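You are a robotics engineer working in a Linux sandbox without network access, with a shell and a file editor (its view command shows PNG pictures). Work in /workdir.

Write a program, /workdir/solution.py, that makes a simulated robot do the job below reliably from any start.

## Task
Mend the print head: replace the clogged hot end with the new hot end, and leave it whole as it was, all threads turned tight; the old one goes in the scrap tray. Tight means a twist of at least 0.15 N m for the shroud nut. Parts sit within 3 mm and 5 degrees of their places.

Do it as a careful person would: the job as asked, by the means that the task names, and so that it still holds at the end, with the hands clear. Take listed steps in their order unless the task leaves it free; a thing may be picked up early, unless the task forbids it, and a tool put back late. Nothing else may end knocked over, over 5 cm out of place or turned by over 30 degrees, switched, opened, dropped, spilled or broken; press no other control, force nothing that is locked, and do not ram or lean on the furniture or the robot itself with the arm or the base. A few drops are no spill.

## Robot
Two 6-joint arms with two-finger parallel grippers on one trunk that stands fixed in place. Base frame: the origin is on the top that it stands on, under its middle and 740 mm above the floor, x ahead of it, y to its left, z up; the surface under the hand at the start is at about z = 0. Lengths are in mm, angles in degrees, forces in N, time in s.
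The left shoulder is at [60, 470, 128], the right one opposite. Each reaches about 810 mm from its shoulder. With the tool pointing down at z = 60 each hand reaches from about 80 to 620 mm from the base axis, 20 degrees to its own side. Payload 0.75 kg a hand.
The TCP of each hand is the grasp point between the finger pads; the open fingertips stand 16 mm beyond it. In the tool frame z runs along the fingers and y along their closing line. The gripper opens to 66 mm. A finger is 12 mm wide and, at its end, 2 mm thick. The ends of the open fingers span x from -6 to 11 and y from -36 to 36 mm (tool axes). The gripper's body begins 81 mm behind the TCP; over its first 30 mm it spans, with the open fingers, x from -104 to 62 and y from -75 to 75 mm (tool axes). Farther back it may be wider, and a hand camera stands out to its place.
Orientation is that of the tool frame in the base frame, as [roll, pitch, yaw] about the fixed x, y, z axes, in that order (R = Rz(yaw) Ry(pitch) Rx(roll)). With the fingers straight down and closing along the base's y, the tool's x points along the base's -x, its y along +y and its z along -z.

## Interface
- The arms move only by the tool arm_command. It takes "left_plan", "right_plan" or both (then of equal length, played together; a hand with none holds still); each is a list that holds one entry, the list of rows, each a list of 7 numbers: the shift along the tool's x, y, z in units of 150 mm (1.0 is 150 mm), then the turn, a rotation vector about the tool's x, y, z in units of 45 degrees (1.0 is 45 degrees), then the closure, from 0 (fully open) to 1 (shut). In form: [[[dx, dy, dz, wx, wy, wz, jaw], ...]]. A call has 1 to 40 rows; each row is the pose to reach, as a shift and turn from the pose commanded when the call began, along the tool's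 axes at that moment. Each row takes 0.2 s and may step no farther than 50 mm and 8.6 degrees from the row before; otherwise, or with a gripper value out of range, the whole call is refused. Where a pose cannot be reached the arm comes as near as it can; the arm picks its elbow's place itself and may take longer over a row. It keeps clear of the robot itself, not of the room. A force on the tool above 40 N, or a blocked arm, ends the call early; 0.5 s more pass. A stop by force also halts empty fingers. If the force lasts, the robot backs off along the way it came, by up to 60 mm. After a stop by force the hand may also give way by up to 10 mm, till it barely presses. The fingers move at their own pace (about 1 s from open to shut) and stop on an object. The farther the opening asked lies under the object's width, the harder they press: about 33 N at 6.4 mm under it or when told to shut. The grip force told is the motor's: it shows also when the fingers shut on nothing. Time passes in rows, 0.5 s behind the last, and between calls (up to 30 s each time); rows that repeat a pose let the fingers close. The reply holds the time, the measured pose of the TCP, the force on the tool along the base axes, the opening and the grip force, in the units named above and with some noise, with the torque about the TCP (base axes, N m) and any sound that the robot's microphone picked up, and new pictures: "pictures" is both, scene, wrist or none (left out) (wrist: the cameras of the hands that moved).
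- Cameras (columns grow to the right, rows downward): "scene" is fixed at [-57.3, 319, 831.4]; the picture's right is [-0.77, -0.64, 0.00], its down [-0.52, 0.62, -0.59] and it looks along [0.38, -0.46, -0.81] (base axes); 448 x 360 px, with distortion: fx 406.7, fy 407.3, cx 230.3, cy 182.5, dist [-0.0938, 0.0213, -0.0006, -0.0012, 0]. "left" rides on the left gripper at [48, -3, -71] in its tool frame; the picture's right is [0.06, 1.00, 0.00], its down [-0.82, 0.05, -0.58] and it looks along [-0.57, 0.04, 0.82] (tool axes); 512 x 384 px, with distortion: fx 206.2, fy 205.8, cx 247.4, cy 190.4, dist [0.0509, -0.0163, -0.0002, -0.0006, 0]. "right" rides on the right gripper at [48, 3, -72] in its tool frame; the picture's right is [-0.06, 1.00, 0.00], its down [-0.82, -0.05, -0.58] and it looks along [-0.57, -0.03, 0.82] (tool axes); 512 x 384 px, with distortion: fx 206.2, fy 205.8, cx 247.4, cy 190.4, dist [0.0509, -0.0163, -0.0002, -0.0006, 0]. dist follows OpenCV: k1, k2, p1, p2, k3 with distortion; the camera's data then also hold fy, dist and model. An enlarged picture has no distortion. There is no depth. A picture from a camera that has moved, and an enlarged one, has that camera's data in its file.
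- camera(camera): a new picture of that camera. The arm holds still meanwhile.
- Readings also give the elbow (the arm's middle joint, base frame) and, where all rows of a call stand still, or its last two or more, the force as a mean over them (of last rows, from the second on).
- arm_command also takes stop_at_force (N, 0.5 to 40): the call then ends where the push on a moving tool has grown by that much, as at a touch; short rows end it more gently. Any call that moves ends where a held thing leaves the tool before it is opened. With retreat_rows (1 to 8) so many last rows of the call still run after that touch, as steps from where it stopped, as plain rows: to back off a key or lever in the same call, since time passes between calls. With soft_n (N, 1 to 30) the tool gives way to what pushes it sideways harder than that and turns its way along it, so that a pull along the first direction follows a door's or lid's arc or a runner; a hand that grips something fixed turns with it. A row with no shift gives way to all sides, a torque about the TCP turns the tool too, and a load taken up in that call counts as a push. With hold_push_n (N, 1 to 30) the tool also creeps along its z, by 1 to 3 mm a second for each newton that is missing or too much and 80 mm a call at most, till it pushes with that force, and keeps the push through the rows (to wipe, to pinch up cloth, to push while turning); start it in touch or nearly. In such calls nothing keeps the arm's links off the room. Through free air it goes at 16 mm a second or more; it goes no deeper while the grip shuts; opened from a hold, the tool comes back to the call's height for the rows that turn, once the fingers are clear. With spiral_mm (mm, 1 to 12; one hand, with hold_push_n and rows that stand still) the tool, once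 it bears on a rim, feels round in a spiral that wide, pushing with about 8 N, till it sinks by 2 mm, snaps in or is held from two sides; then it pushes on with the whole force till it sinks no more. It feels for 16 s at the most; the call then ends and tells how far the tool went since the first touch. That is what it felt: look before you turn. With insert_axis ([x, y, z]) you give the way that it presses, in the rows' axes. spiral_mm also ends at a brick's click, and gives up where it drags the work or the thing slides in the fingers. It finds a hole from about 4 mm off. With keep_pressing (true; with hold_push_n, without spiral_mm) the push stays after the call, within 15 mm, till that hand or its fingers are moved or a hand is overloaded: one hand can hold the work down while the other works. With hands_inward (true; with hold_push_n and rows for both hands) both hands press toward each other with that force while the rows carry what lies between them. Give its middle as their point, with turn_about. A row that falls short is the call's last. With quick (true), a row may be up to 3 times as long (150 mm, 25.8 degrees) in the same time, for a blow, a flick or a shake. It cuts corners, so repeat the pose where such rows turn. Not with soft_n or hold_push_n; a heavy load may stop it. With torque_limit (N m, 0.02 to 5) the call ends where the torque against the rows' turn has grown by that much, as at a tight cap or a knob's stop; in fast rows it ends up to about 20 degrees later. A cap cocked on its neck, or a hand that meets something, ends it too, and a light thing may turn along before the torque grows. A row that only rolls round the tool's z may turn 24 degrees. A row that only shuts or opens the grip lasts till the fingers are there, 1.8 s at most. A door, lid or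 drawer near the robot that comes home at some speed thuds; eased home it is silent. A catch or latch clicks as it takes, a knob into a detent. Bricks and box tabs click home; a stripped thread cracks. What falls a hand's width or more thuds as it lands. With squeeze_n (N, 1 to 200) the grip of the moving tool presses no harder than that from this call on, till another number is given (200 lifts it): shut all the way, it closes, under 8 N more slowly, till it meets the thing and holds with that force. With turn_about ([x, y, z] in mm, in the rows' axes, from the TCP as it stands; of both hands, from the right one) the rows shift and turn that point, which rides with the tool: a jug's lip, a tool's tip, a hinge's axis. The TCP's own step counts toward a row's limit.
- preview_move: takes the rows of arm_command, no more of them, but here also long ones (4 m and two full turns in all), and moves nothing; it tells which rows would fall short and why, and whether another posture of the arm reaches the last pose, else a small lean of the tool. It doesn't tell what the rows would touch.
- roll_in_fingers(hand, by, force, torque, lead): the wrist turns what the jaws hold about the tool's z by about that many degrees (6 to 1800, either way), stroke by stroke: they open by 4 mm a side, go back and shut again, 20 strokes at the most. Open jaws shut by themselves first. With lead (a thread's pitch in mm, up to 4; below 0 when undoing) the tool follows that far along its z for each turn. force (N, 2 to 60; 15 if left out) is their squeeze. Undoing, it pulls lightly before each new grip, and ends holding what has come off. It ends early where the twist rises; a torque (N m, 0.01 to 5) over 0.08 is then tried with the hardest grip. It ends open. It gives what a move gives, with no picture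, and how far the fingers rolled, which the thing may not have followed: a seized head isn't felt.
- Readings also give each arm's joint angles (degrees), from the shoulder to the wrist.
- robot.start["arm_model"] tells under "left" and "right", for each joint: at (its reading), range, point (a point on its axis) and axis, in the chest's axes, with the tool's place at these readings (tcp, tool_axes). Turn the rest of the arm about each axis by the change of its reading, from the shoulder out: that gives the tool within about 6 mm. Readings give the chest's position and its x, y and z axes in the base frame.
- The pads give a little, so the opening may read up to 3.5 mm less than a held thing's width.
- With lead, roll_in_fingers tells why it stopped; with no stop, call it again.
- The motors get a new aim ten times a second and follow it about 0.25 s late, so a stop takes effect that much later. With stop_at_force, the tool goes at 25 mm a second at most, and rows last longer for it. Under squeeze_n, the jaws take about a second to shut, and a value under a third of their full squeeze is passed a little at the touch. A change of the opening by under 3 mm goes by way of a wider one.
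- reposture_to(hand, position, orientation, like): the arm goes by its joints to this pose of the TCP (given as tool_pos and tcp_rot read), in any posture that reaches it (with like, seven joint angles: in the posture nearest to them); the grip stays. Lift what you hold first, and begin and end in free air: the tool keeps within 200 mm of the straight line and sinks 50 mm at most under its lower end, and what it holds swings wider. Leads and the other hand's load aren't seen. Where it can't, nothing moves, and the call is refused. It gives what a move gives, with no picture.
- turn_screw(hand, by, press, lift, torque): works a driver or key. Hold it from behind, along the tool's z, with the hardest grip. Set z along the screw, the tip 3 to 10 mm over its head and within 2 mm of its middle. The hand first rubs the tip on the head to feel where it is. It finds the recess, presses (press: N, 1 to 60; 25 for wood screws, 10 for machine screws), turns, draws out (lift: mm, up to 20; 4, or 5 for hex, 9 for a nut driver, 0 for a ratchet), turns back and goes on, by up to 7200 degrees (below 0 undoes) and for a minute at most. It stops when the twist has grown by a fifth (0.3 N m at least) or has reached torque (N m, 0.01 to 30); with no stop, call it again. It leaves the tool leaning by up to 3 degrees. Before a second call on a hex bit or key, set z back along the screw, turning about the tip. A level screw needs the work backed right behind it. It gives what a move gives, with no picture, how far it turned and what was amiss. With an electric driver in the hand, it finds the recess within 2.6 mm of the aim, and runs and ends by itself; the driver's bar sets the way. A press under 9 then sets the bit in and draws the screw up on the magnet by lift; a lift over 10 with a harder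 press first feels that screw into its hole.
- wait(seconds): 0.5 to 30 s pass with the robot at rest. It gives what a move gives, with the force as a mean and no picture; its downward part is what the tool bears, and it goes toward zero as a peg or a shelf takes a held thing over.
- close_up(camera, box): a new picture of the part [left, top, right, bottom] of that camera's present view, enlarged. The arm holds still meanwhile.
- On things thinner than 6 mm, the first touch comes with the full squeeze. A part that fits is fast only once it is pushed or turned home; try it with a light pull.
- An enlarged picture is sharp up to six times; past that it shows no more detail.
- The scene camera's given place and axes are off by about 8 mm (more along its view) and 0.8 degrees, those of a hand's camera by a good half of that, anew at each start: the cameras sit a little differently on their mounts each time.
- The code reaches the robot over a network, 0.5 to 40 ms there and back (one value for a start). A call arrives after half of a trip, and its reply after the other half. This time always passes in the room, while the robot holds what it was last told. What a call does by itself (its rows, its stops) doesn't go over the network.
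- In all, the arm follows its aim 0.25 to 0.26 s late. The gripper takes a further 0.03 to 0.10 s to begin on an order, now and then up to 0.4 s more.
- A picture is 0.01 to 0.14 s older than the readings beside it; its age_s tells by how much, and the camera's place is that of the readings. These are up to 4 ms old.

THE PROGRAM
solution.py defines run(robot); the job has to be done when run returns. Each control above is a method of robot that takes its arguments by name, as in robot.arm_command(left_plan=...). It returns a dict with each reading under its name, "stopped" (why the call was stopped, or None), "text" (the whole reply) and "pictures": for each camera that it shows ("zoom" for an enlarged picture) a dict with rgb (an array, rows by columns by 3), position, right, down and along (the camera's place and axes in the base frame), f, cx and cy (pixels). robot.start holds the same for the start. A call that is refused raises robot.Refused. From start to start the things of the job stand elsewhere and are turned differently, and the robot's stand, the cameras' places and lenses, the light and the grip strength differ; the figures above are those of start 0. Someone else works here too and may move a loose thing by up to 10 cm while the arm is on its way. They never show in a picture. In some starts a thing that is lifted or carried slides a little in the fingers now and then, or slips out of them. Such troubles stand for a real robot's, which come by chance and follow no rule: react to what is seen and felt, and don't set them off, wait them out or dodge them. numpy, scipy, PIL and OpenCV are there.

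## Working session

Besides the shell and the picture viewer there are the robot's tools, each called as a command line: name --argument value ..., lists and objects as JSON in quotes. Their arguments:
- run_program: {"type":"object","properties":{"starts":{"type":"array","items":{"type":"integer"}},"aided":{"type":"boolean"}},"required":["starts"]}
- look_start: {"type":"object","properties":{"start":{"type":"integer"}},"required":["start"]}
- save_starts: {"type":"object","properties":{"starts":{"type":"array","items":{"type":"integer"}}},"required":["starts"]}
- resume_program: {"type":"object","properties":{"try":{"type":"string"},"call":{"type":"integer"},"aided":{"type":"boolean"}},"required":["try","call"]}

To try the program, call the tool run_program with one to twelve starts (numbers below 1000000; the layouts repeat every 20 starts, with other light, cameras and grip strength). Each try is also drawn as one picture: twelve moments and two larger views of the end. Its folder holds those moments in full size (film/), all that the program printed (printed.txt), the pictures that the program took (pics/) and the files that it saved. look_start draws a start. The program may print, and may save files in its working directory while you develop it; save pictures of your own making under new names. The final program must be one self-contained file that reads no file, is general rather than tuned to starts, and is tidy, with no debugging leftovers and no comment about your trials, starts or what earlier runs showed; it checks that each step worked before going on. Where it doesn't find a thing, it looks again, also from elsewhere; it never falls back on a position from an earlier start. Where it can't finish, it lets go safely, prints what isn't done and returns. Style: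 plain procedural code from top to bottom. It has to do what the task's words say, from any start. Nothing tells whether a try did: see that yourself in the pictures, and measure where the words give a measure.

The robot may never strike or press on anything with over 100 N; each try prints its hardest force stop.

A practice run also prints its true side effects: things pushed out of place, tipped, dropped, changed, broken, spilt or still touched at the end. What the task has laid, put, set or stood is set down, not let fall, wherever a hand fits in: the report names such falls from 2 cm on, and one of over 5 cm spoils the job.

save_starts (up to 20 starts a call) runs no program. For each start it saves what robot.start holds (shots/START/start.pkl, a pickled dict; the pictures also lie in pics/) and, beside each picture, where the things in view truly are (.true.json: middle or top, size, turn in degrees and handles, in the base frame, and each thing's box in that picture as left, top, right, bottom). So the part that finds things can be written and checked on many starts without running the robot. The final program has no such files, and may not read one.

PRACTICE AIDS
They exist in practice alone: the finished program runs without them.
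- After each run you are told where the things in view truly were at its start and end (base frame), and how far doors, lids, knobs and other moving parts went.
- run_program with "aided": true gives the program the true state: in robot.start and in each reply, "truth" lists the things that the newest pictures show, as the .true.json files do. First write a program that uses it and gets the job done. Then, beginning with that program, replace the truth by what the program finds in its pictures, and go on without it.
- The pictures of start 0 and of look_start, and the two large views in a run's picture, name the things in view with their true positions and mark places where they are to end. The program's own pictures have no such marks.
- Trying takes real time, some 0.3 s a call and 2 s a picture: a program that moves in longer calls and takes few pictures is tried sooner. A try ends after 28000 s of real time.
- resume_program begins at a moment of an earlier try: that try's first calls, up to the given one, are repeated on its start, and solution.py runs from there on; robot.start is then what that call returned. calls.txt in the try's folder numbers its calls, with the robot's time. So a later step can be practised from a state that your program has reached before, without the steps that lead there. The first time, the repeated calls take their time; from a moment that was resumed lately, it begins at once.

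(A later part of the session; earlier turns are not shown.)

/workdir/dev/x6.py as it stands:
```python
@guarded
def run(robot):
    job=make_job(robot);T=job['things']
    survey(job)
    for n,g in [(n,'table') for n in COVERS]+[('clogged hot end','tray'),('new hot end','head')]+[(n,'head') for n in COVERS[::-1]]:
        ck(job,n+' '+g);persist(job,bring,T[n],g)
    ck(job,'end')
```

View /workdir/dev/m1.png

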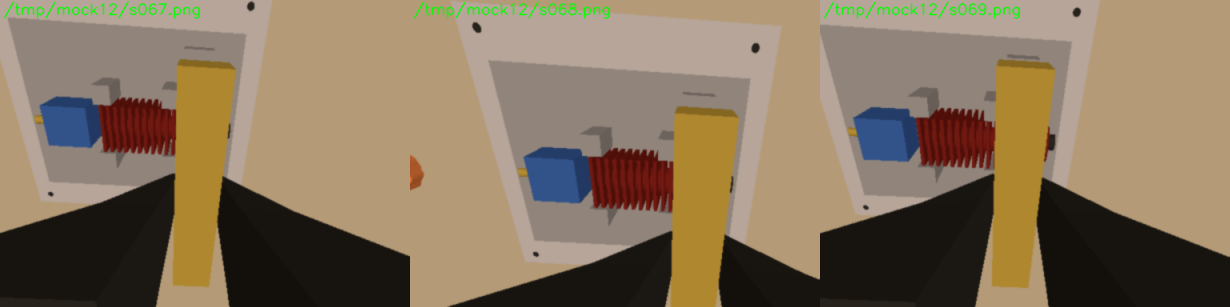

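```bash
cd /workdir && ls && ls dev src && wc -l src/*.py dev/hooks.py dev/x6.py dev/mock.py && cat src/a_geom.py src/b_model.py
```

```text
build.sh
dev
old
pics
runs
shots
solution.py
src
start0
dev:
P.pkl
P2.pkl
ba0.py
base.py
hooks.py
lib.py
m1.png
m2.png
m3.png
mock.py
model.py
model2.py
mont.py
mv.py
r5.pkl
sub.py
t1.py
t10.py
t11.py
t12.py
t13.py
t14.py
t15.py
t16.py
t17.py
t2.py
t3.py
t4.py
t5.py
t6.py
t7.py
t8.py
t9.py
x1.py
x2.py
x3.py
x4.py
x5.py
x6.py

src:
a_geom.py
b_model.py
c_fit.py
d_arm.py
e_see.py
f_way.py
g_job.py
  134 src/a_geom.py
  102 src/b_model.py
  187 src/c_fit.py
  177 src/d_arm.py
  140 src/e_see.py
  142 src/f_way.py
  246 src/g_job.py
   77 dev/hooks.py
    7 dev/x6.py
   88 dev/mock.py
 1300 total
import cv2
import numpy as np
from scipy.ndimage import gaussian_filter1d
from scipy.spatial import ConvexHull
from scipy.spatial.transform import Rotation


# ---------------------------------------------------------------- poses (4 x 4, mm and degrees)

def pose(shift=(0, 0, 0), turn=(0, 0, 0)):
    T = np.eye(4)
    T[:3, :3] = cv2.Rodrigues(np.radians(np.array(turn, float)))[0]
    T[:3, 3] = shift
    return T


def raised(T, height):
    return pose((0, 0, height)) @ T


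def inv(T):
    out = np.eye(4)
    out[:3, :3] = T[:3, :3].T
    out[:3, 3] = -T[:3, :3].T @ T[:3, 3]
    return out


def apply(T, points):
    return np.asarray(points, float) @ T[:3, :3].T + T[:3, 3]


def turn_of(T):
    return Rotation.from_matrix(T[:3, :3]).as_rotvec(degrees=True)


def yaw_of(T):
    return np.degrees(np.arctan2(T[1, 0] - T[0, 1], T[0, 0] + T[1, 1]))


def tilt_of(T):
    return np.degrees(np.arccos(np.clip(T[2, 2], -1, 1)))


def wrap(angle, period=360):
    return (angle + period / 2) % period - period / 2


def norm(v):
    return np.linalg.norm(v, axis=-1)


def unit(v):
    return v / np.maximum(norm(v), 1e-9)[..., None]


# ---------------------------------------------------------------- solids

def loft(paint, low, high, weight=1.0, spacing=2.0):
    """A solid between two rings of points, with its face planes and sample points on its edges."""
    low, high = np.array(low, float), np.array(high, float)
    up = unit(np.cross(low - low.mean(0), np.roll(low, -1, 0) - low.mean(0)).sum(0))
    if up @ (high - low).mean(0) < 0:
        low, high, up = low[::-1], high[::-1], -up
    low_next, high_next = np.roll(low, -1, 0), np.roll(high, -1, 0)
    sides = unit(np.cross(high_next - low, high - low_next))
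    edges = []
    for i, side in enumerate(sides):
        edges += [(low[i], low_next[i], -up, side), (high[i], high_next[i], up, side),
                  (low[i], high[i], sides[i - 1], side)]
    samples = []
    for a, b, first, second in edges:
        count = int(norm(b - a) / spacing + 0.87)
        samples += [(a + (b - a) * (k + 0.5) / count, unit(b - a), first, second) for k in range(count)]
    normals = np.vstack([sides, up, -up])
    offsets = (normals * np.vstack([low, high[0], low[0]])).sum(1)
    return dict(paint=paint, normals=normals, offsets=offsets, samples=np.array(samples).reshape(-1, 4, 3),
                corners=np.vstack([low, high]), weight=weight)


def prism(paint, outline, z0, z1, **options):
    return loft(paint, [(x, y, z0) for x, y in outline], [(x, y, z1) for x, y in outline], **options)


def box(paint, x0, x1, y0, y1, z0, z1, **options):
    return prism(paint, [(x0, y0), (x1, y0), (x1, y1), (x0, y1)], z0, z1, **options)


def ring(radius, x=0.0, y=0.0, count=20):
    angles = np.arange(count) * 2 * np.pi / count
    return np.c_[x + radius * np.cos(angles), y + radius * np.sin(angles)]


def rod(paint, x0, x1, radius, height, **options):
    """A cylinder along x."""
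    return loft(paint, *[[(x, y, z) for y, z in ring(radius, 0, height)] for x in (x0, x1)], **options)


def body(*solids):
    """Joins solids; edges buried in another solid, or flush with one of the same paint, are left out."""
    samples, paints, weights = [], [], []
    for solid in solids:
        keep = np.full(len(solid["samples"]), solid["weight"] > 0)
        for other in solids:
            if other is not solid:
                outside = (solid["samples"][:, 0] @ other["normals"].T - other["offsets"]).max(1)
                keep &= outside > (0.05 if other["paint"] == solid["paint"] else -0.05)
        samples.append(solid["samples"][keep])
        paints.append(np.full(keep.sum(), solid["paint"]))
        weights.append(np.full(keep.sum(), solid["weight"]))
    return dict(solids=solids, samples=np.vstack(samples), paints=np.concatenate(paints),
                weights=np.concatenate(weights), corners=np.vstack([s["corners"] for s in solids]))


def cast(origin, rays, scene, shrink=0.0):
    """Distance (in ray lengths) and paint of the first solid that each ray meets."""
    nearest = np.full(len(rays), np.inf)
    paints = np.full(len(rays), BEIGE)
    for shape, T in scene:
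        start, local = apply(inv(T), origin), rays @ T[:3, :3]
        for solid in shape["solids"]:
            slope = local @ solid["normals"].T + 1e-12
            reach = (solid["offsets"] - shrink - solid["normals"] @ start) / slope
            enter = np.where(slope < 0, reach, 0).max(1)
            hit = (enter < np.where(slope > 0, reach, np.inf).min(1)) & (enter < nearest)
            nearest[hit], paints[hit] = enter[hit], solid["paint"]
    return nearest, paints


def corners_of(group):
    return np.vstack([apply(T, shape["corners"]) for shape, T in group])


def moved(T, group):
    return [(shape, T @ local) for shape, local in group]


# ---------------------------------------------------------------- the things of the job

# Paints, as log(red / green), log(blue / green) and log brightness. The table is beige.
BEIGE, STEEL, GREY, BLACK, TEAL, ORANGE, YELLOW, BLUE, RED, PURPLE = range(10)
PAINTS = np.array([(0.14, -0.24, 5.1), (0.09, -0.07, 5.1), (0.08, -0.06, 4.9), (0.10, -0.13, 3.8), (-0.65, -0.10, 4.6),
                   (0.60, -0.60, 4.8), (0.23, -0.88, 4.7), (-0.40, 0.45, 4.5), (1.15, -0.22, 3.9), (0.48, 0.58, 4.6)])
COLOUR_SPREAD = np.array([0.04, 0.04, 0.25])

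# The head's frame lies on the table midway between the two studs, x from the nozzle to the neck.
# A part's frame has the same axes and lies in its underside, below where it is gripped.
SIDES = (1, -1)
STUD_Y, STUD_TOP, THREAD_PITCH, THREAD_LENGTH = 29.0, 70.5, 0.8, 5.0

FIXTURE = body(
    box(STEEL, -103.25, 33.4, -61.3, 61.3, 9.1, 9.2, spacing=3),
    box(GREY, -90.35, 22.2, -42.3, 42.3, 15.9, 16, spacing=3),
    *[prism(BLACK, ring(1.75, x, 53.1 * s, 12), 12.78, 12.8, spacing=1) for x in (-93.3, 23.1) for s in SIDES],
    *[box(GREY, -6.9, 6.9, 22.2 * s, 35.8 * s, 18, 34.9, weight=0.4, spacing=3) for s in SIDES],
    *[box(GREY, x - 4.1, x + 4.1, 11.6 * s, 19.9 * s, 18, 40.5, weight=0.4, spacing=3)
      for x in (-44.1, -12.1) for s in SIDES],
    *[prism(GREY, ring(2.4, 0, STUD_Y * s, 12), 35, 68.2, weight=0.3, spacing=3) for s in SIDES])

NUT = body(
    prism(ORANGE, ring(10.44 + 0.45 * np.cos(np.arange(48) * np.pi / 3), count=48), 4.4, 13.6),
    prism(ORANGE, ring(7), 0, 4.5),
    prism(YELLOW, ring(4.44), 14, 14.02))

SHROUD = body(
    box(TEAL, -35.4, -23.7, -26, 26, 13.4, 16.7),
    box(TEAL, -34.8, -32.4, -23, 23, 4, 16),
    box(TEAL, 14.6, 31.6, -37, 37, 13.2, 17),
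    *[box(TEAL, -34.8, 12.4, 26 * s, 23.6 * s, 0.3, 16) for s in SIDES],
    *[box(TEAL, -35.4, 15.1, 26 * s, 17.3 * s, 13.4, 16.7) for s in SIDES],
    *[box(TEAL, -19.2 + 6.85 * k, -16.6 + 6.85 * k, -18, 18, 13.4, 16.7, spacing=4) for k in range(5)])

FAN = body(box(BLACK, -20, 20, -20, 20, 0, 10), prism(STEEL, ring(7.7), 10, 10.02))

CLAMP = body(box(YELLOW, -7, 7, -37, 37, 0, 15.9))

TRAY = body(prism(PURPLE, [(55, -70), (55, 70), (50, 75), (-50, 75), (-55, 70), (-55, -70), (-50, -75), (50, -75)],
                  0, 24, spacing=5))


def hot_end(block):
    return body(
        *[box(RED, -18.05 + 3.45 * k, -16.5 + 3.45 * k, -11, 11, 0.1, 21.9, weight=0.3 if k % 10 else 1, spacing=4)
          for k in range(11)],
        rod(RED, -17.8, 36.1, 5.75, 11), rod(RED, 36.1, 42.1, 9.8, 11), rod(BLACK, 42.1, 46.1, 3.8, 11),
        box(block, -45.55, -24.5, -9.55, 9.55, 0.5, 21.5), rod(YELLOW, -54, -45.55, 2, 11, weight=0))


def fingers(opening):
    """Both fingers in the tool's frame."""
    def section(side, z, x0, x1, inner, outer):
        return [(x, side * (opening / 2 + y), z) for x, y in ((x0, inner), (x1, inner), (x1, outer), (x0, outer))]

    solids = []
    for side in SIDES:
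        tip, middle = section(side, 16, -1.46, 8.61, -0.08, 1.5), section(side, -14, -11.97, 14.29, 2.9, 15.7)
        solids += [loft(BLACK, tip, middle, spacing=0.7),
                   loft(BLACK, middle, section(side, -50, -25, 23, 6, 36), weight=0, spacing=50)]
    return body(*solids)


# keys: the paints that give a thing away; patch: the middle and area of the first.
# period: the turn after which it looks the same; near_misses: poses that its edges fit almost as well.
# home: its place in the head; lead_in: where (x, z) it is lined up on the way there.
# ways: the hand's turns that grip it; tips, ahead: where the fingertips and the TCP then are.
# width, gap: the opening on it and round it.
def nut(side):
    return dict(shape=NUT, keys=[ORANGE], patch=((0, 0, 10), 380), period=45, threaded=True,
                near_misses=[pose(turn=(0, 0, 15 * s)) for s in SIDES],
                home=pose((0, STUD_Y * side, 55), (0, 0, 22.5)), lead_in=[(0, 18.5)],
                ways=range(0, 360, 45), tips=4.5, ahead=0.8, width=21.8, gap=33)


def end(block):
    return dict(shape=hot_end(block), keys=[RED, block], patch=((8, 0, 13), 1400), period=360,
                near_misses=[pose((3.45 * s, 0, 0)) for s in SIDES],
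                home=pose((-28, 0, 18)), lead_in=[(0.8, 27), (0.6, 9)],
                ways=(180, 0), tips=8, ahead=2.5, width=22, gap=33)


THINGS = {
    "head": dict(shape=FIXTURE, keys=[TEAL, ORANGE], patch=((-23, 0, 52), 3000), period=360,
                 near_misses=[pose((x, y, 0)) for x, y in ring(14, count=6)]),
    "tray": dict(shape=TRAY, keys=[PURPLE], patch=((0, 0, 12), 18000), period=180),
    "left nut": nut(1),
    "right nut": nut(-1),
    "shroud": dict(shape=SHROUD, keys=[TEAL], patch=((2, 0, 13), 3200), period=360,
                   near_misses=[pose((3 * s, 0, 0)) for s in SIDES],
                   home=pose((-23, 0, 38)), lead_in=[(0, 22.5)], ways=(180, 0), tips=4, ahead=3.5, width=52, gap=66),
    "fan": dict(shape=FAN, keys=[BLACK], patch=((0, 0, 6), 1600), period=90,
                home=pose((-28.1, 0, 40.9)), lead_in=[(-2.5, 14), (-0.4, 7)],
                ways=(180, 0), tips=2, ahead=3.5, width=40, gap=54),
    "clamp": dict(shape=CLAMP, keys=[YELLOW], patch=((0, 0, 9), 1300), period=180,
                  home=pose((0, 0, 35.1)), lead_in=[(0, 38.5)], ways=(-90, 90), tips=6, ahead=3.5, width=14, gap=26),
    "clogged hot end": end(BLACK),
    "new hot end": end(BLUE),
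}
```

```bash
cd /workdir && cat src/c_fit.py src/d_arm.py
```

```text
# ---------------------------------------------------------------- fitting shapes to pictures

def make_view(picture, camera_pose=None):
    given = np.eye(4)
    given[:3, :3] = Rotation.from_matrix(np.c_[picture["right"], picture["down"], picture["along"]]).as_matrix()
    given[:3, 3] = picture["position"]
    return dict(rgb=picture["rgb"].astype(np.float32), f=picture["f"], centre=np.array([picture["cx"], picture["cy"]]),
                given=given, T=given if camera_pose is None else camera_pose, fingers=[])


def project(view, points):
    local = apply(inv(view["T"]), points)
    return view["f"] * local[..., :2] / np.maximum(local[..., 2:], 1.0) + view["centre"]


def rays_of(view, pixels):
    flat = (np.asarray(pixels, float) - view["centre"]) / view["f"]
    return np.concatenate([flat, np.ones_like(flat[..., :1])], -1) @ view["T"][:3, :3].T


def on_level(view, pixels, z):
    """Where the pixels' rays meet the level plane at height z."""
    rays, eye = rays_of(view, pixels), view["T"][:3, 3]
    return eye + rays * (z - eye[2]) / np.minimum(rays[..., 2:], -1e-3)


def in_picture(view, pixels, border=0):
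    return (pixels >= border).all(-1) & (pixels <= np.array(view["rgb"].shape[1::-1]) - 1 - border).all(-1)


def paints_of(view):
    """The nearest paint for each pixel."""
    logs = np.log(cv2.GaussianBlur(view["rgb"], (0, 0), 0.7) + 15.0)
    colours = np.stack([logs[..., 0] - logs[..., 1], logs[..., 2] - logs[..., 1], logs.mean(-1)], -1)
    return norm((colours[:, :, None] - PAINTS) * [1, 1, 0.3]).argmin(2)


def visible_edges(view, group, others, creases):
    """Edge points of the group that the view should show: place, picture normal, colour step, weight."""
    eye = view["T"][:3, 3]
    samples = np.vstack([shape["samples"] @ T[:3, :3].T + np.outer([1, 0, 0, 0], T[:3, 3]) for shape, T in group])
    paints = np.concatenate([shape["paints"] for shape, _ in group])
    weights = np.concatenate([shape["weights"] for shape, _ in group])
    facing = np.einsum("nij,nj->ni", samples[:, 2:], unit(eye - samples[:, 0]))
    outline = (facing > 0).sum(1) == 1
    crease = creases & (facing.min(1) > 0.08) & ((samples[:, 2] * samples[:, 3]).sum(1) < 0.7)
    pixels = project(view, samples[:, 0])
    keep = (outline | crease) & in_picture(view, pixels, 4)
    scene = group + others + moved(view["T"], view["fingers"])
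    keep[keep] = cast(eye, samples[keep, 0] - eye, scene, 0.1)[0] > 0.997
    samples, paints, weights, outline, pixels = (a[keep] for a in (samples, paints, weights, outline, pixels))
    points = samples[:, 0]
    normals = unit(project(view, points + 0.1 * samples[:, 1]) - pixels) @ np.array([[0.0, 1], [-1, 0]])
    outward = project(view, points + 0.1 * (samples[:, 2] + samples[:, 3])) - pixels
    normals *= np.where((normals * outward).sum(1) < 0, -1, 1)[:, None]
    beside = np.vstack([pixels + 1.5 * normals, pixels - 1.5 * normals])
    depth, found = cast(eye, rays_of(view, beside), scene)
    clear = depth.reshape(2, -1).min(0) > apply(inv(view["T"]), points)[:, 2] - 6
    steps = np.where(outline[:, None], PAINTS[found[:len(points)]] - PAINTS[paints], 0.0)
    return points[clear], normals[clear], steps[clear], weights[clear]


def edge_responses(view, pixels, normals, steps, reach):
    """How much the picture looks like each expected edge, pixel by pixel along its normal."""
    along = np.arange(-reach - 6, reach + 7)[None, :, None] * normals[:, None]
    profile = 0
    for side in (-2, -1, 0, 1, 2):
        grid = (pixels[:, None] + along + side * normals[:, None, ::-1] * [1, -1]).astype(np.float32)
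        profile = profile + cv2.remap(view["rgb"], grid, None, cv2.INTER_LINEAR, borderMode=cv2.BORDER_REPLICATE) / 5
    slope = gaussian_filter1d(profile, 1.0, axis=1, order=1) / (gaussian_filter1d(profile, 5.0, axis=1) + 15)
    slope = np.stack([slope[..., 0] - slope[..., 1], slope[..., 2] - slope[..., 1], slope.mean(-1)], -1)[:, 6:-6]
    scaled = steps / COLOUR_SPREAD
    known = norm(scaled) > 2
    signed = np.einsum("nkc,nc->nk", slope / COLOUR_SPREAD, scaled) / np.maximum(norm(scaled), 1)[:, None] ** 2
    return np.where(known[:, None], np.maximum(signed, 0) * 4, np.abs(slope[..., 2]) * 6), known


def edge_candidates(response):
    """Offsets and strengths of the peaks in each row of responses."""
    left, middle, right = response[:, :-2], response[:, 1:-1], response[:, 2:]
    peak = (middle > left) & (middle >= right) & (middle > 0.15)
    fine = 0.5 * (right - left) / np.maximum(2 * middle - left - right, 1e-6)
    offsets = np.arange(middle.shape[1]) - middle.shape[1] // 2 + np.where(peak, fine, 0)
    return offsets, np.where(peak, np.tanh(1.5 * middle), 0)


def edge_jacobian(view, points, normals, frame):
    """Pixels along each normal for a shift (mm) and turn (degrees) along the frame's own axes."""
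    local = apply(inv(view["T"]), points)
    pull = np.c_[normals, -(normals * local[:, :2]).sum(1) / local[:, 2]] * view["f"] / local[:, 2:]
    pull = pull @ view["T"][:3, :3].T @ frame[:3, :3]
    return np.c_[pull, np.radians(np.cross(apply(inv(frame), points), pull))]


def match_edges(view, group, others, frame, reach, creases=True):
    points, normals, steps, weights = visible_edges(view, group, others, creases)
    if len(points) < 8:
        return None
    response, known = edge_responses(view, project(view, points), normals, steps, reach)
    offsets, strengths = edge_candidates(response)
    return dict(J=edge_jacobian(view, points, normals, frame), offsets=offsets, strengths=strengths,
                weights=weights * np.where(known, 1.0, 0.5), points=points, normals=normals, known=known)


def nearest_peaks(match, slid, width):
    gaps = match["offsets"] - slid[:, None]
    merit = match["strengths"] * np.exp(-0.5 * (gaps / width) ** 2)
    best = (np.arange(len(gaps)), merit.argmax(1))
    return gaps[best], merit[best]


def best_slide(match, reach):
    """The plain shift in the picture that brings most edges onto peaks."""
    strengths = gaussian_filter1d(match["strengths"], 2.0, axis=1, mode="constant") * match["weights"][:, None]
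    slides = np.mgrid[-reach:reach + 1:2, -reach:reach + 1:2].reshape(2, -1).T
    slides = slides[norm(slides) <= reach]
    columns = np.rint(slides @ match["normals"].T).astype(int) + reach
    votes = strengths[np.arange(len(strengths)), columns].sum(1)
    return slides[np.argmax(votes * (1 - 0.15 * (norm(slides) / reach) ** 2))]


def fit(view, group, others, frame, slack, reaches=(16, 8, 4), creases=True):
    """Moves a rigid group of shapes till its edges lie on those in the picture.

    slack holds the expected errors along and about the frame's axes. Returns the
    move (in base axes), the share of edges found and the remaining doubt per axis.
    """
    total, prior = np.eye(4), np.diag(1.0 / np.array(slack, float) ** 2)
    share, normal = 0.0, prior
    for reach in reaches:
        here = total @ frame
        match = match_edges(view, moved(total, group), others, here, reach + 1, creases)
        if match is None:
            return np.eye(4), 0.0, np.array(slack, float)
        so_far = inv(frame) @ here
        so_far, step, J = np.r_[so_far[:3, 3], turn_of(so_far)], np.zeros(6), match["J"]
        if reach > 16:
            wanted = match["normals"] @ best_slide(match, reach)
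            step = np.linalg.solve(J.T @ J / len(J) / 4 + prior, J.T @ wanted / len(J) / 4)
        for width in np.geomspace(0.6, 0.3, 8) * min(reach, 14):
            gaps, merit = nearest_peaks(match, J @ step, width)
            weights = merit * match["weights"] / max(width, 1.5) ** 2
            normal = J.T @ (J * weights[:, None]) + prior
            step += np.linalg.solve(normal, J.T @ (weights * gaps) - prior @ (so_far + step))
        total = here @ pose(step[:3], step[3:]) @ inv(frame)
        share = np.average(np.minimum(1, 2 * nearest_peaks(match, J @ step, 1.2)[1]), weights=match["weights"])
    return total, share, np.sqrt(np.diag(np.linalg.inv(normal)))


def patches(view, paints, key, level, size):
    """The middles of the patches of a paint, taken to lie at this level; those nearest in size come first."""
    mask = cv2.morphologyEx((paints == key).astype(np.uint8), cv2.MORPH_CLOSE, np.ones((3, 3)))
    _, _, stats, middles = cv2.connectedComponentsWithStats(mask)
    found = []
    for count, middle in zip(stats[1:, cv2.CC_STAT_AREA], middles[1:]):
        place, across, down = on_level(view, middle + [(0, 0), (1, 0), (0, 1)], level)
        ratio = count * norm(np.cross(across - place, down - place)) / size
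        if count >= 8 and 0.2 < ratio < 5:
            found.append((abs(np.log(ratio)), place))
    return [place for _, place in sorted(found, key=lambda entry: entry[0])]


def likely_poses(view, group, others, keys, guesses, slides=2):
    """Slides each guess over the level till the key paints cover those seen; returns (overlap, pose), best first."""
    eye, middle = view["T"][:3, 3], apply(guesses[0], corners_of(group)).mean(0)
    spread = project(view, np.vstack([apply(T, corners_of(group)) for T in guesses]))
    low, high = spread.min(0), spread.max(0)
    pixels = np.stack(np.meshgrid(*np.linspace(1.2 * low - 0.2 * high, 1.2 * high - 0.2 * low, 56).T), -1)
    pixels = pixels[in_picture(view, pixels)].round().astype(int)
    rays, paints = rays_of(view, pixels), paints_of(view)[pixels[:, 1], pixels[:, 0]]
    places = on_level(view, pixels, middle[2])
    front, known = cast(eye, rays, others + moved(view["T"], view["fingers"]))
    seen = np.isin(paints, keys) & (paints != known)
    ranked = []
    for T in guesses:
        for slide in range(slides + 1):
            depth, drawn = cast(eye, rays, moved(T, group))
            shown = np.isin(drawn, keys) & (depth < front)
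            here, there = shown & (drawn == keys[0]), seen & (paints == keys[0])
            if slide < slides and here.any() and there.any():
                T = pose(places[there].mean(0) - places[here].mean(0)) @ T
        overlaps = [(shown & (drawn == key) & (paints == key)).sum()
                    / max(1, (shown & (drawn == key) | seen & (paints == key)).sum()) for key in keys]
        ranked.append((np.mean(overlaps), T))
    return sorted(ranked, key=lambda entry: -entry[0])


# ---------------------------------------------------------------- moving an arm

JOINTS = [0, 1, 3, 4, 5, 6]
FULL_OPENING = 66.0
POINTING_DOWN = np.diag([-1.0, 1, -1, 1])


class Setback(Exception):
    """A step did not work; the message says what was seen or felt."""


def make_arm(robot, name):
    start, model = robot.start, robot.start["arm_model"][name]
    chest, tool = np.eye(4), np.eye(4)
    chest[:3, :3], chest[:3, 3] = np.transpose(start["chest axes"]), start["chest position"]
    tool[:3, :3], tool[:3, 3] = Rotation.from_matrix(np.transpose(model["tool_axes"])).as_matrix(), model["tcp"]
    arm = dict(robot=robot, name=name, zero=np.array(model["at"])[JOINTS], tool=chest @ tool,
               limits=np.array(model["range"])[JOINTS], points=apply(chest, np.array(model["point"])[JOINTS]),
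               axes=unit(np.array(model["axis"])[JOINTS]) @ chest[:3, :3].T,
               bias=np.zeros(6),                                 # true joint angles minus those read
               sag=np.array([0, -0.35, 0, 0, 0, 0]),             # aim minus angle, midway through the friction
               drag=np.array([0.14, 0.8, 0.5, 0.22, 0.22, 0.2]),  # how far a moving joint trails that
               gap=start[name + "_opening"])
    take_readings(arm, start)
    arm["aim"] = arm["q"].copy()
    arm["mount"] = inv(forward(arm, arm["q"])[0]) @ make_view(start["pictures"][name])["given"]
    return arm


def forward(arm, q):
    """The tool's pose at these joint angles, and its shift and turn per degree of each."""
    T, axes, points = np.eye(4), [], []
    for axis, point, angle in zip(arm["axes"], arm["points"], q - arm["zero"]):
        axes.append(T[:3, :3] @ axis)
        points.append(apply(T, point))
        link = pose(turn=axis * angle)
        link[:3, 3] = point - link[:3, :3] @ point
        T = T @ link
    T = T @ arm["tool"]
    return T, np.vstack([np.radians(np.cross(axes, T[:3, 3] - points)).T, np.transpose(axes)])


def solve(arm, target, q):
    for _ in range(40):
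        T, J = forward(arm, q)
        error = np.r_[target[:3, 3] - T[:3, 3], turn_of(target @ inv(T))]
        if norm(error) < 0.005:
            break
        step = np.linalg.solve(J.T @ J + 1e-3 * np.eye(6), J.T @ error)
        q = q + step / max(1, np.abs(step[:5]).max() / 15)
        q[:5] = np.clip(q[:5], *arm["limits"][:5].T)
    return q


def take_readings(arm, reply):
    name = arm["name"]
    T = pose(reply[name + "_tool_pos"])
    T[:3, :3] = Rotation.from_euler("xyz", reply[name + "_tcp_rot"], degrees=True).as_matrix()
    arm["q"] = solve(arm, T, np.array(reply[name + "_joint angles"])[JOINTS])
    arm["opening"] = reply[name + "_opening"]
    arm["twist"] = reply[name + "_torque"][2]


def hand(arm):
    """Where the tool truly is, as far as known."""
    return forward(arm, arm["q"] + arm["bias"])[0]


def stretch(arm, T):
    """The distance from shoulder to wrist for this tool pose, as a share of the arm's length."""
    shoulder, elbow, wrist = arm["points"][[1, 2, 4]]
    return norm(apply(T @ inv(arm["tool"]), wrist) - shoulder) / (norm(elbow - shoulder) + norm(wrist - elbow))


def within_reach(arm, T):
    """The pose, leant outward as far as the arm's length makes necessary."""
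    axis = unit(np.cross(T[:3, 3] - arm["points"][1], [0, 0, 1]))
    for angle in np.arange(0, 60, 0.5):
        leant = pose(T[:3, 3], axis * angle) @ pose(-T[:3, 3]) @ T
        if stretch(arm, leant) < 0.99:
            break
    return leant


def send(arm, aims, gaps=None, **options):
    """Plays a list of joint aims, with an opening for each."""
    gaps = [arm["gap"]] * len(aims) if gaps is None else list(gaps)
    aims = list(aims)
    while aims:
        begin, rows = inv(forward(arm, arm["aim"])[0]), []
        for aim, gap in zip(aims[:40], gaps):
            step = begin @ forward(arm, aim)[0]
            if norm(turn_of(step)) > 150:
                break
            rows.append(np.r_[step[:3, 3] / 150, turn_of(step) / 45, np.clip(1 - gap / FULL_OPENING, 0, 1)].tolist())
        reply = arm["robot"].arm_command(**{arm["name"] + "_plan": [rows]}, **options)
        take_readings(arm, reply)
        arm["aim"], arm["gap"] = aims[len(rows) - 1], gaps[len(rows) - 1]
        if reply["stopped"]:
            arm["aim"] = arm["q"] + arm["sag"]
            raise Setback("the %s arm stopped: %s" % (arm["name"], reply["stopped"]))
        aims, gaps = aims[len(rows):], gaps[len(rows):]


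def follow(arm, path, free=True, gap=None):
    """Runs through joint angles, aiming ahead by the friction, and relaxes at the end."""
    steps = np.diff(np.vstack([arm["q"], path]), axis=0)
    ways = np.sign(steps) * (np.abs(steps).sum(0) > 0.04)
    aims = list(path + arm["sag"] + arm["drag"] * ways)
    aims = [arm["q"] + arm["sag"] + 0.8 * arm["drag"] * ways[0]] + aims + [aims[-1], path[-1] + arm["sag"]]
    send(arm, aims, None if gap is None else [gap] * len(aims))
    if free:
        sure = (np.abs(steps[-3:].sum(0)) > 0.3) & (ways[-3:] == ways[-1]).all(0)
        short = np.clip(path[-1] - arm["q"], -0.6, 0.6) * sure
        arm["sag"] = arm["sag"] + 0.2 * short
        arm["drag"] = np.clip(arm["drag"] + 0.08 * short * ways[-1], 0.05, 1.6)


def line_to(arm, begin, target, pace):
    """Joint angles along a straight line from the angles begin to a true pose, pace mm apart."""
    here = forward(arm, begin + arm["bias"])[0]
    end = solve(arm, within_reach(arm, target), begin + arm["bias"])
    end[5] = np.clip(wrap(end[5]), *(arm["limits"][5] + [3, -3]))
    change = end - arm["bias"] - begin
    turn = max(norm(turn_of(inv(here) @ target)), abs(change[5] - change[0]))
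    count = int(max(norm(target[:3, 3] - here[:3, 3]) / pace, turn / 6.5)) + 1
    path = []
    for share in np.arange(1, count + 1) / count:
        q = begin + arm["bias"] + change * share
        T = forward(arm, q)[0]
        T[:3, 3] = here[:3, 3] + (target[:3, 3] - here[:3, 3]) * share
        path.append(solve(arm, within_reach(arm, T), q) - arm["bias"])
    return path


def move(arm, *targets, pace=22.0, free=True, gap=None):
    path = [arm["q"]]
    for target in targets:
        path += line_to(arm, path[-1], target, pace)
    follow(arm, np.array(path[1:]), free, gap)


def settle(arm, target, point=(0, 0, 16), within=0.35):
    """Brings a point of the tool onto its place; the wrist makes the last, small corrections."""
    for _ in range(6):
        T, J = forward(arm, arm["q"] + arm["bias"])
        miss, turn = apply(target, point) - apply(T, point), turn_of(target @ inv(T))
        if norm(miss[:2]) > 2 or abs(miss[2]) > 1.5 or norm(turn[:2]) > 1.0 or abs(turn[2]) > 3:
            move(arm, target, pace=6)
        elif norm(miss[:2]) > within or abs(turn[2]) > 1.5 * within:
            J[:3] += np.radians(np.cross(J[3:].T, T[:3, :3] @ point)).T
            step = np.linalg.solve(J[np.ix_([0, 1, 5], [3, 4, 5])], np.r_[miss[:2], turn[2]])
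            follow(arm, (arm["q"] + np.r_[0, 0, 0, step])[None])
        else:
            return


def set_gap(arm, gap, **options):
    send(arm, [arm["aim"]], [gap], **options)


def roll(arm, angle, gap, rate=24, **options):
    """Sets the opening, then turns the tool about its own axis, anticlockwise as seen from above."""
    count, jaw = int(abs(angle) / rate) + 1, 1 - gap / FULL_OPENING
    rows = [[0, 0, 0, 0, 0, float(-angle * k / count / 45), jaw] for k in range(count + 1)]
    reply = arm["robot"].arm_command(**{arm["name"] + "_plan": [rows]}, **options)
    take_readings(arm, reply)
    arm["aim"], arm["gap"] = arm["aim"].copy(), gap
    arm["aim"][5] = arm["q"][5] if reply["stopped"] else arm["aim"][5] + angle * roll_sense(arm)
    return reply["stopped"]


def roll_sense(arm):
    """1 if the last joint counts anticlockwise with the tool pointing down, else -1."""
    return -np.sign(arm["axes"][5] @ arm["tool"][:3, 2])
```

```bash
cd /workdir && cat src/e_see.py src/f_way.py
```

```text
# ---------------------------------------------------------------- knowing where things are
# A thing is "on" the table, the head, the tray, a hand or, while unknown, None; "at" is its pose there.

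def place_of(job, thing):
    if thing["on"] in job["arms"]:
        return hand(job["arms"][thing["on"]]) @ thing["at"]
    if thing["on"] in job["things"]:
        return job["things"][thing["on"]]["at"] @ thing["at"]
    return thing["at"]


def things_on(job, holder):
    return [thing for thing in job["things"].values() if thing["on"] == holder]


def pieces(job, thing):
    """The shapes of a thing and of all that sits on it, in its frame."""
    return [(thing["shape"], np.eye(4))] + [(part["shape"], part["at"]) for part in things_on(job, thing["name"])]


def surroundings(job, thing, view):
    """The other known shapes that the view may show."""
    group = []
    for other in job["things"].values():
        if other is not thing and other["on"] not in (None, thing["name"]):
            pixels = project(view, apply(place_of(job, other), other["shape"]["corners"]))
            if in_picture(view, np.clip(0, pixels.min(0), pixels.max(0))):
                group.append((other["shape"], place_of(job, other)))
    return group


def look(job, camera, points=None, margin=0.0):
    """An undistorted view, enlarged to hold the points and a margin (mm) round them."""
    lens, arm = make_view(job["robot"].start["pictures"][camera]), job["arms"].get(camera)
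    lens["T"] = hand(arm) @ arm["mount"] if arm else job["scene shift"] @ lens["T"]
    size = np.array(lens["rgb"].shape[1::-1], float)
    low, high = np.zeros(2), size
    if points is not None:
        pixels = project(lens, np.vstack([points + (x, y, 0) for x, y in ring(margin, count=8)]))
        low, high = np.clip(pixels.min(0), 0, size), np.clip(pixels.max(0), 0, size)
    half = size / 2 * np.clip(((high - low) / size).max(), 1 / 6, 1)
    middle = np.clip((low + high) / 2, half, size - half)
    reply = job["robot"].close_up(camera=camera, box=np.r_[middle - half, middle + half].round().tolist())
    view = make_view(reply["pictures"]["zoom"], lens["T"])
    if arm:
        view["fingers"] = [(fingers(arm["opening"]), inv(arm["mount"]))]
    return view


def calibrate_camera(job, arm):
    """Finds how the camera sits on the hand from the outline of the open fingers against the table."""
    view = look(job, arm["name"], apply(hand(arm), [(0, -40, 5), (0, 40, 5)]), 12)
    light = view["rgb"].max(2)
    view.update(T=arm["mount"], fingers=[], rgb=np.dstack([np.maximum(light, 0.3 * np.percentile(light, 80))] * 3))
    shape = fingers(arm["opening"])
    for guess in [np.eye(4)] + [pose((x, y, 0)) for x, y in ring(6, count=4)]:
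        shift, share, _ = fit(view, [(shape, guess)], [], arm["mount"], [4, 4, 4, 0.3, 0.3, 0.4], (44, 24, 10, 5, 3),
                              creases=False)
        if share > 0.9:
            arm["mount"] = inv(shift @ guess) @ arm["mount"]
            return True
    return False


def measure(job, view, thing, guess, slack):
    """The thing's pose near a guess, or None unless both its edges and its paints agree with the view."""
    group, others, middle = pieces(job, thing), surroundings(job, thing, view), pose(thing["patch"][0])
    best, best_share = guess, 0.0
    for miss in [np.eye(4)] + thing.get("near_misses", []):
        shift, share, _ = fit(view, moved(guess @ miss, group), others, guess @ miss @ middle, slack,
                              (44, 24, 10, 5, 3) if best_share < 0.5 else (10, 5, 3))
        if share > best_share:
            best, best_share = shift @ guess @ miss, share
        if best_share > 0.85:
            break
        if best_share > 0.5 and not (miss - np.eye(4)).any():
            guess = best
    if thing["name"] == "head" and thing["on"]:
        overlap = 1.0
    else:
        overlap = likely_poses(view, group, others, thing["keys"], [best], slides=0)[0][0]
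    return best if best_share > 0.6 and overlap > 0.5 else None


def search(job, camera, thing):
    """Looks through all that a camera shows of the table for the thing; returns its pose or None."""
    wide, (middle, area), group = look(job, camera), thing["patch"], pieces(job, thing)
    places = patches(wide, paints_of(wide), thing["keys"][0], middle[2], area)
    twins = [apply(place_of(job, other), middle) for other in job["things"].values()
             if other["on"] and other is not thing and other["patch"] == thing["patch"]]
    places = [place for place in places if -100 < place[0] < 620 and abs(place[1]) < 480
              and all(norm(project(wide, place) - project(wide, twin)) > 6 for twin in twins)]
    for place in places[:3]:
        yaws = yaw_of(thing["at"]) + wrap(np.arange(0, thing["period"], 15), thing["period"])
        guesses = [pose(place, (0, 0, yaw)) @ inv(pose(middle)) for yaw in yaws]
        view = look(job, camera, np.vstack([corners_of(moved(T, group)) for T in guesses]), 15)
        for overlap, guess in likely_poses(view, group, surroundings(job, thing, view), thing["keys"], guesses)[:3]:
            seen = measure(job, view, thing, guess, [8, 8, 8, 3, 3, 8]) if overlap > 0.35 else None
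            if seen is not None:
                return seen
    return None


def levelled(T, pivot):
    """The pose, tipped about a point till it is level, and lowered onto the table."""
    axis = np.cross(T[:3, 2], (0, 0, 1))
    T = pose(pivot, unit(axis) * tilt_of(T)) @ pose(-pivot) @ T
    return raised(T, -T[2, 3])


def sight(job, arm, thing):
    """Measures a thing on the table with a hand's camera, which also tells how that hand truly stands."""
    fixed, seen = thing["name"] == "head" and thing["sure"], None
    if thing["sure"]:
        view = look(job, arm["name"], corners_of(moved(thing["at"], pieces(job, thing))), 12)
        seen = measure(job, view, thing, thing["at"], [3, 3, 3, 1, 1, 4])
    if seen is None and not fixed:
        seen = search(job, arm["name"], thing)
    if seen is None:
        return False
    if not fixed:
        thing.update(on="table", at=levelled(seen, hand(arm)[:3, 3]), sure=True)
    arm["bias"] = solve(arm, thing["at"] @ inv(seen) @ hand(arm), arm["q"] + arm["bias"]) - arm["q"]
    return True


def sight_head(job, arm):
    if not sight(job, arm, job["things"]["head"]):
        raise Setback("the %s camera can't make out the print head" % arm["name"])


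def sight_part(job, arm, part, slack):
    """Measures how a part sits on the head, in the tray or in the hand."""
    expected = place_of(job, part)
    seen = measure(job, look(job, arm["name"], apply(expected, part["shape"]["corners"]), 12), part, expected, slack)
    if seen is not None:
        part["at"] = part["at"] @ inv(expected) @ seen
    return seen is not None


# ---------------------------------------------------------------- finding room

EASY_STRETCH = 0.94
TRUNK_ROOM = 175.0
HAND_OUTLINE = [(-104, 25, -95), (-104, -25, -95), (30, 75, -95), (-30, 75, -95), (30, -75, -95), (-30, -75, -95),
                (62, 0, -95)]


def facing_down(x, y, z, yaw=0.0):
    return pose((x, y, z), (0, 0, yaw)) @ POINTING_DOWN


def side_of(arm):
    return np.sign(arm["points"][0, 1])


def far_edge(job):
    """How far ahead the hands may turn freely; the leaflet stands behind the print head."""
    head = job["things"]["head"]
    return max(TRUNK_ROOM, head["at"][0, 3] + 20) if head["on"] else np.inf


def distance_to(job, thing, points):
    """How far points lie outside the thing's footprint."""
    edges = ConvexHull(apply(place_of(job, thing), thing["shape"]["corners"])[:, :2]).equations
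    return (points[..., :2] @ edges[:, :2].T + edges[:, 2]).max(-1)


def standing(job):
    return [thing for thing in job["things"].values() if thing["on"] and thing["on"] not in job["arms"]]


def strain(arm, T):
    """The arm's stretch while it handles a thing at this pose."""
    return stretch(arm, facing_down(*(T[:3, 3] + (0, 0, 40))))


def nearest_arm(job, *poses):
    return min(job["arms"].values(), key=lambda arm: max(strain(arm, T) for T in poses))


def awkwardness(job, arm, T):
    """Grows where a tool pose nears the wrist's limit, the trunk or the leaflet."""
    outline, wrist = apply(T, HAND_OUTLINE), wrap(solve(arm, within_reach(arm, T), arm["q"])[5])
    return (20 * max(0, abs(wrist) - 162) + 0.02 * abs(wrist - arm["q"][5])
            + max(0, outline[:, 0].max() - far_edge(job) - 90) + 2 * max(0, 70 - norm(outline[:, :2]).min()))


def grip_of(part, way):
    """The tool's pose in the part's frame."""
    return facing_down(0, 0, part["tips"] + 16, way) @ pose((-part["ahead"], 0, 0))


def best_grip(job, arm, part, poses):
    grips = [grip_of(part, way) for way in part["ways"]]
    costs = [10 * (k > 0) + sum(awkwardness(job, arm, T @ grip) for T in poses) for k, grip in enumerate(grips)]
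    return grips[np.argmin(costs)]


def free_spot(job, arm, part, takers):
    """A pose on the bare table for the held part, near the head and within the takers' reach."""
    grip, head = inv(part["at"]), job["things"]["head"]["at"]
    outline = np.vstack([part["shape"]["corners"], apply(grip, [(0, s * (part["gap"] / 2 + 15), 0) for s in SIDES])])
    outline = np.vstack([outline, outline / 2])
    places = [pose((x, y, 0)) for x in np.arange(100, far_edge(job) + 10, 15) for y in np.arange(-300, 301, 15)]
    costs = [norm(T[:3, 3] - apply(head, (-28, 0, 0))) + 4 * max(0, TRUNK_ROOM - norm(T[:2, 3]))
             + sum(3000 * max(0, strain(taker, T) - 0.9) for taker in takers) for T in places]
    turns = [pose(turn=(0, 0, yaw_of(place_of(job, part)) + turn)) for turn in (0, 45, -45, 90, -90)]
    spots = np.array([T @ turn for T in places for turn in turns])
    costs = np.add.outer(costs, 8 * np.arange(len(turns))).ravel()
    points = np.array([apply(T, outline) for T in spots])
    for thing in things_on(job, "table"):
        room = distance_to(job, thing, points).min(1)
        costs += 6 * np.maximum(0, 30 - room) + 60 * np.maximum(0, 12 - room)
    return spots[min(np.argsort(costs)[:40], key=lambda k: costs[k] + awkwardness(job, arm, spots[k] @ grip))]


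def travel(job, arm, target, gap=None):
    """Goes up, across and down to a tool pose, clear of the other hand and of all that stands on the table."""
    for other in job["arms"].values():
        if other is not arm and norm(hand(other)[:2, 3] - resting_pose(other)[:2, 3]) > 60:
            go_over(job, other, resting_pose(other))
    go_over(job, arm, target, gap)


def resting_pose(arm):
    return facing_down(210, 370 * side_of(arm), 200)


def go_over(job, arm, target, gap=None):
    start = hand(arm)
    stops = [start.copy(), start.copy(), target.copy(), target.copy()]
    if abs(wrap(solve(arm, within_reach(arm, target), arm["q"])[5]) - arm["q"][5]) > 30:
        for T in stops[1:3]:
            T[0, 3] = np.clip(T[0, 3], TRUNK_ROOM, far_edge(job))
    route = np.vstack([np.linspace(a[:3, 3], b[:3, 3], 30) for a, b in zip(stops, stops[1:])])
    tops = [apply(place_of(job, thing), thing["shape"]["corners"])[:, 2].max() for thing in standing(job)
            if distance_to(job, thing, route).min() < 70]
    hanging = [apply(part["at"], part["shape"]["corners"])[:, 2].max() for part in things_on(job, arm["name"])]
    for T in stops:
        T[2, 3] = max(T[2, 3], max(tops + [10]) + max(hanging + [16]) + 16)
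    move(arm, *stops, target, pace=22 if hanging else 34, gap=gap)


def lookouts(job, arm, thing):
    """Tool poses from which a hand's camera overlooks the table, those near the thing's last place first."""
    x, y = np.clip(thing["at"][0, 3], TRUNK_ROOM, far_edge(job)), thing["at"][1, 3]
    near = [facing_down(x, y, 170, yaw * side_of(arm)) for yaw in (0, -90, -180)]
    wide = [facing_down(x, 130 * side_of(arm), 290, yaw * side_of(arm))
            for x, yaw in ((200, 0), (250, 80), (250, -90), (300, -180))]
    return (near[::-1] if thing["at"][0, 3] < x - 40 else near), wide


def find(job, thing):
    """Looks for a thing on the table, from near its last place, with the scene camera and from all round."""
    def look_closely():
        arm = nearest_arm(job, thing["at"])
        return look_from(arm, lookouts(job, arm, thing)[0])

    def look_from(arm, poses):
        for T in poses:
            travel(job, arm, T, FULL_OPENING)
            thing["sure"] = False
            if sight(job, arm, thing):
                return True
        return False

    if thing["at"][:3, 3].any() and look_closely():
        return
    for arm in job["arms"].values():
        go_over(job, arm, resting_pose(arm))
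    seen = search(job, "scene", thing)
    if seen is not None:
        thing["at"] = thing["from afar"] = levelled(seen, seen[:3, 3])
        if look_closely():
            return
    for arm in job["arms"].values():
        if look_from(arm, lookouts(job, arm, thing)[1]) and look_closely():
            return
    raise Setback("the %s is nowhere to be seen" % thing["name"])
```

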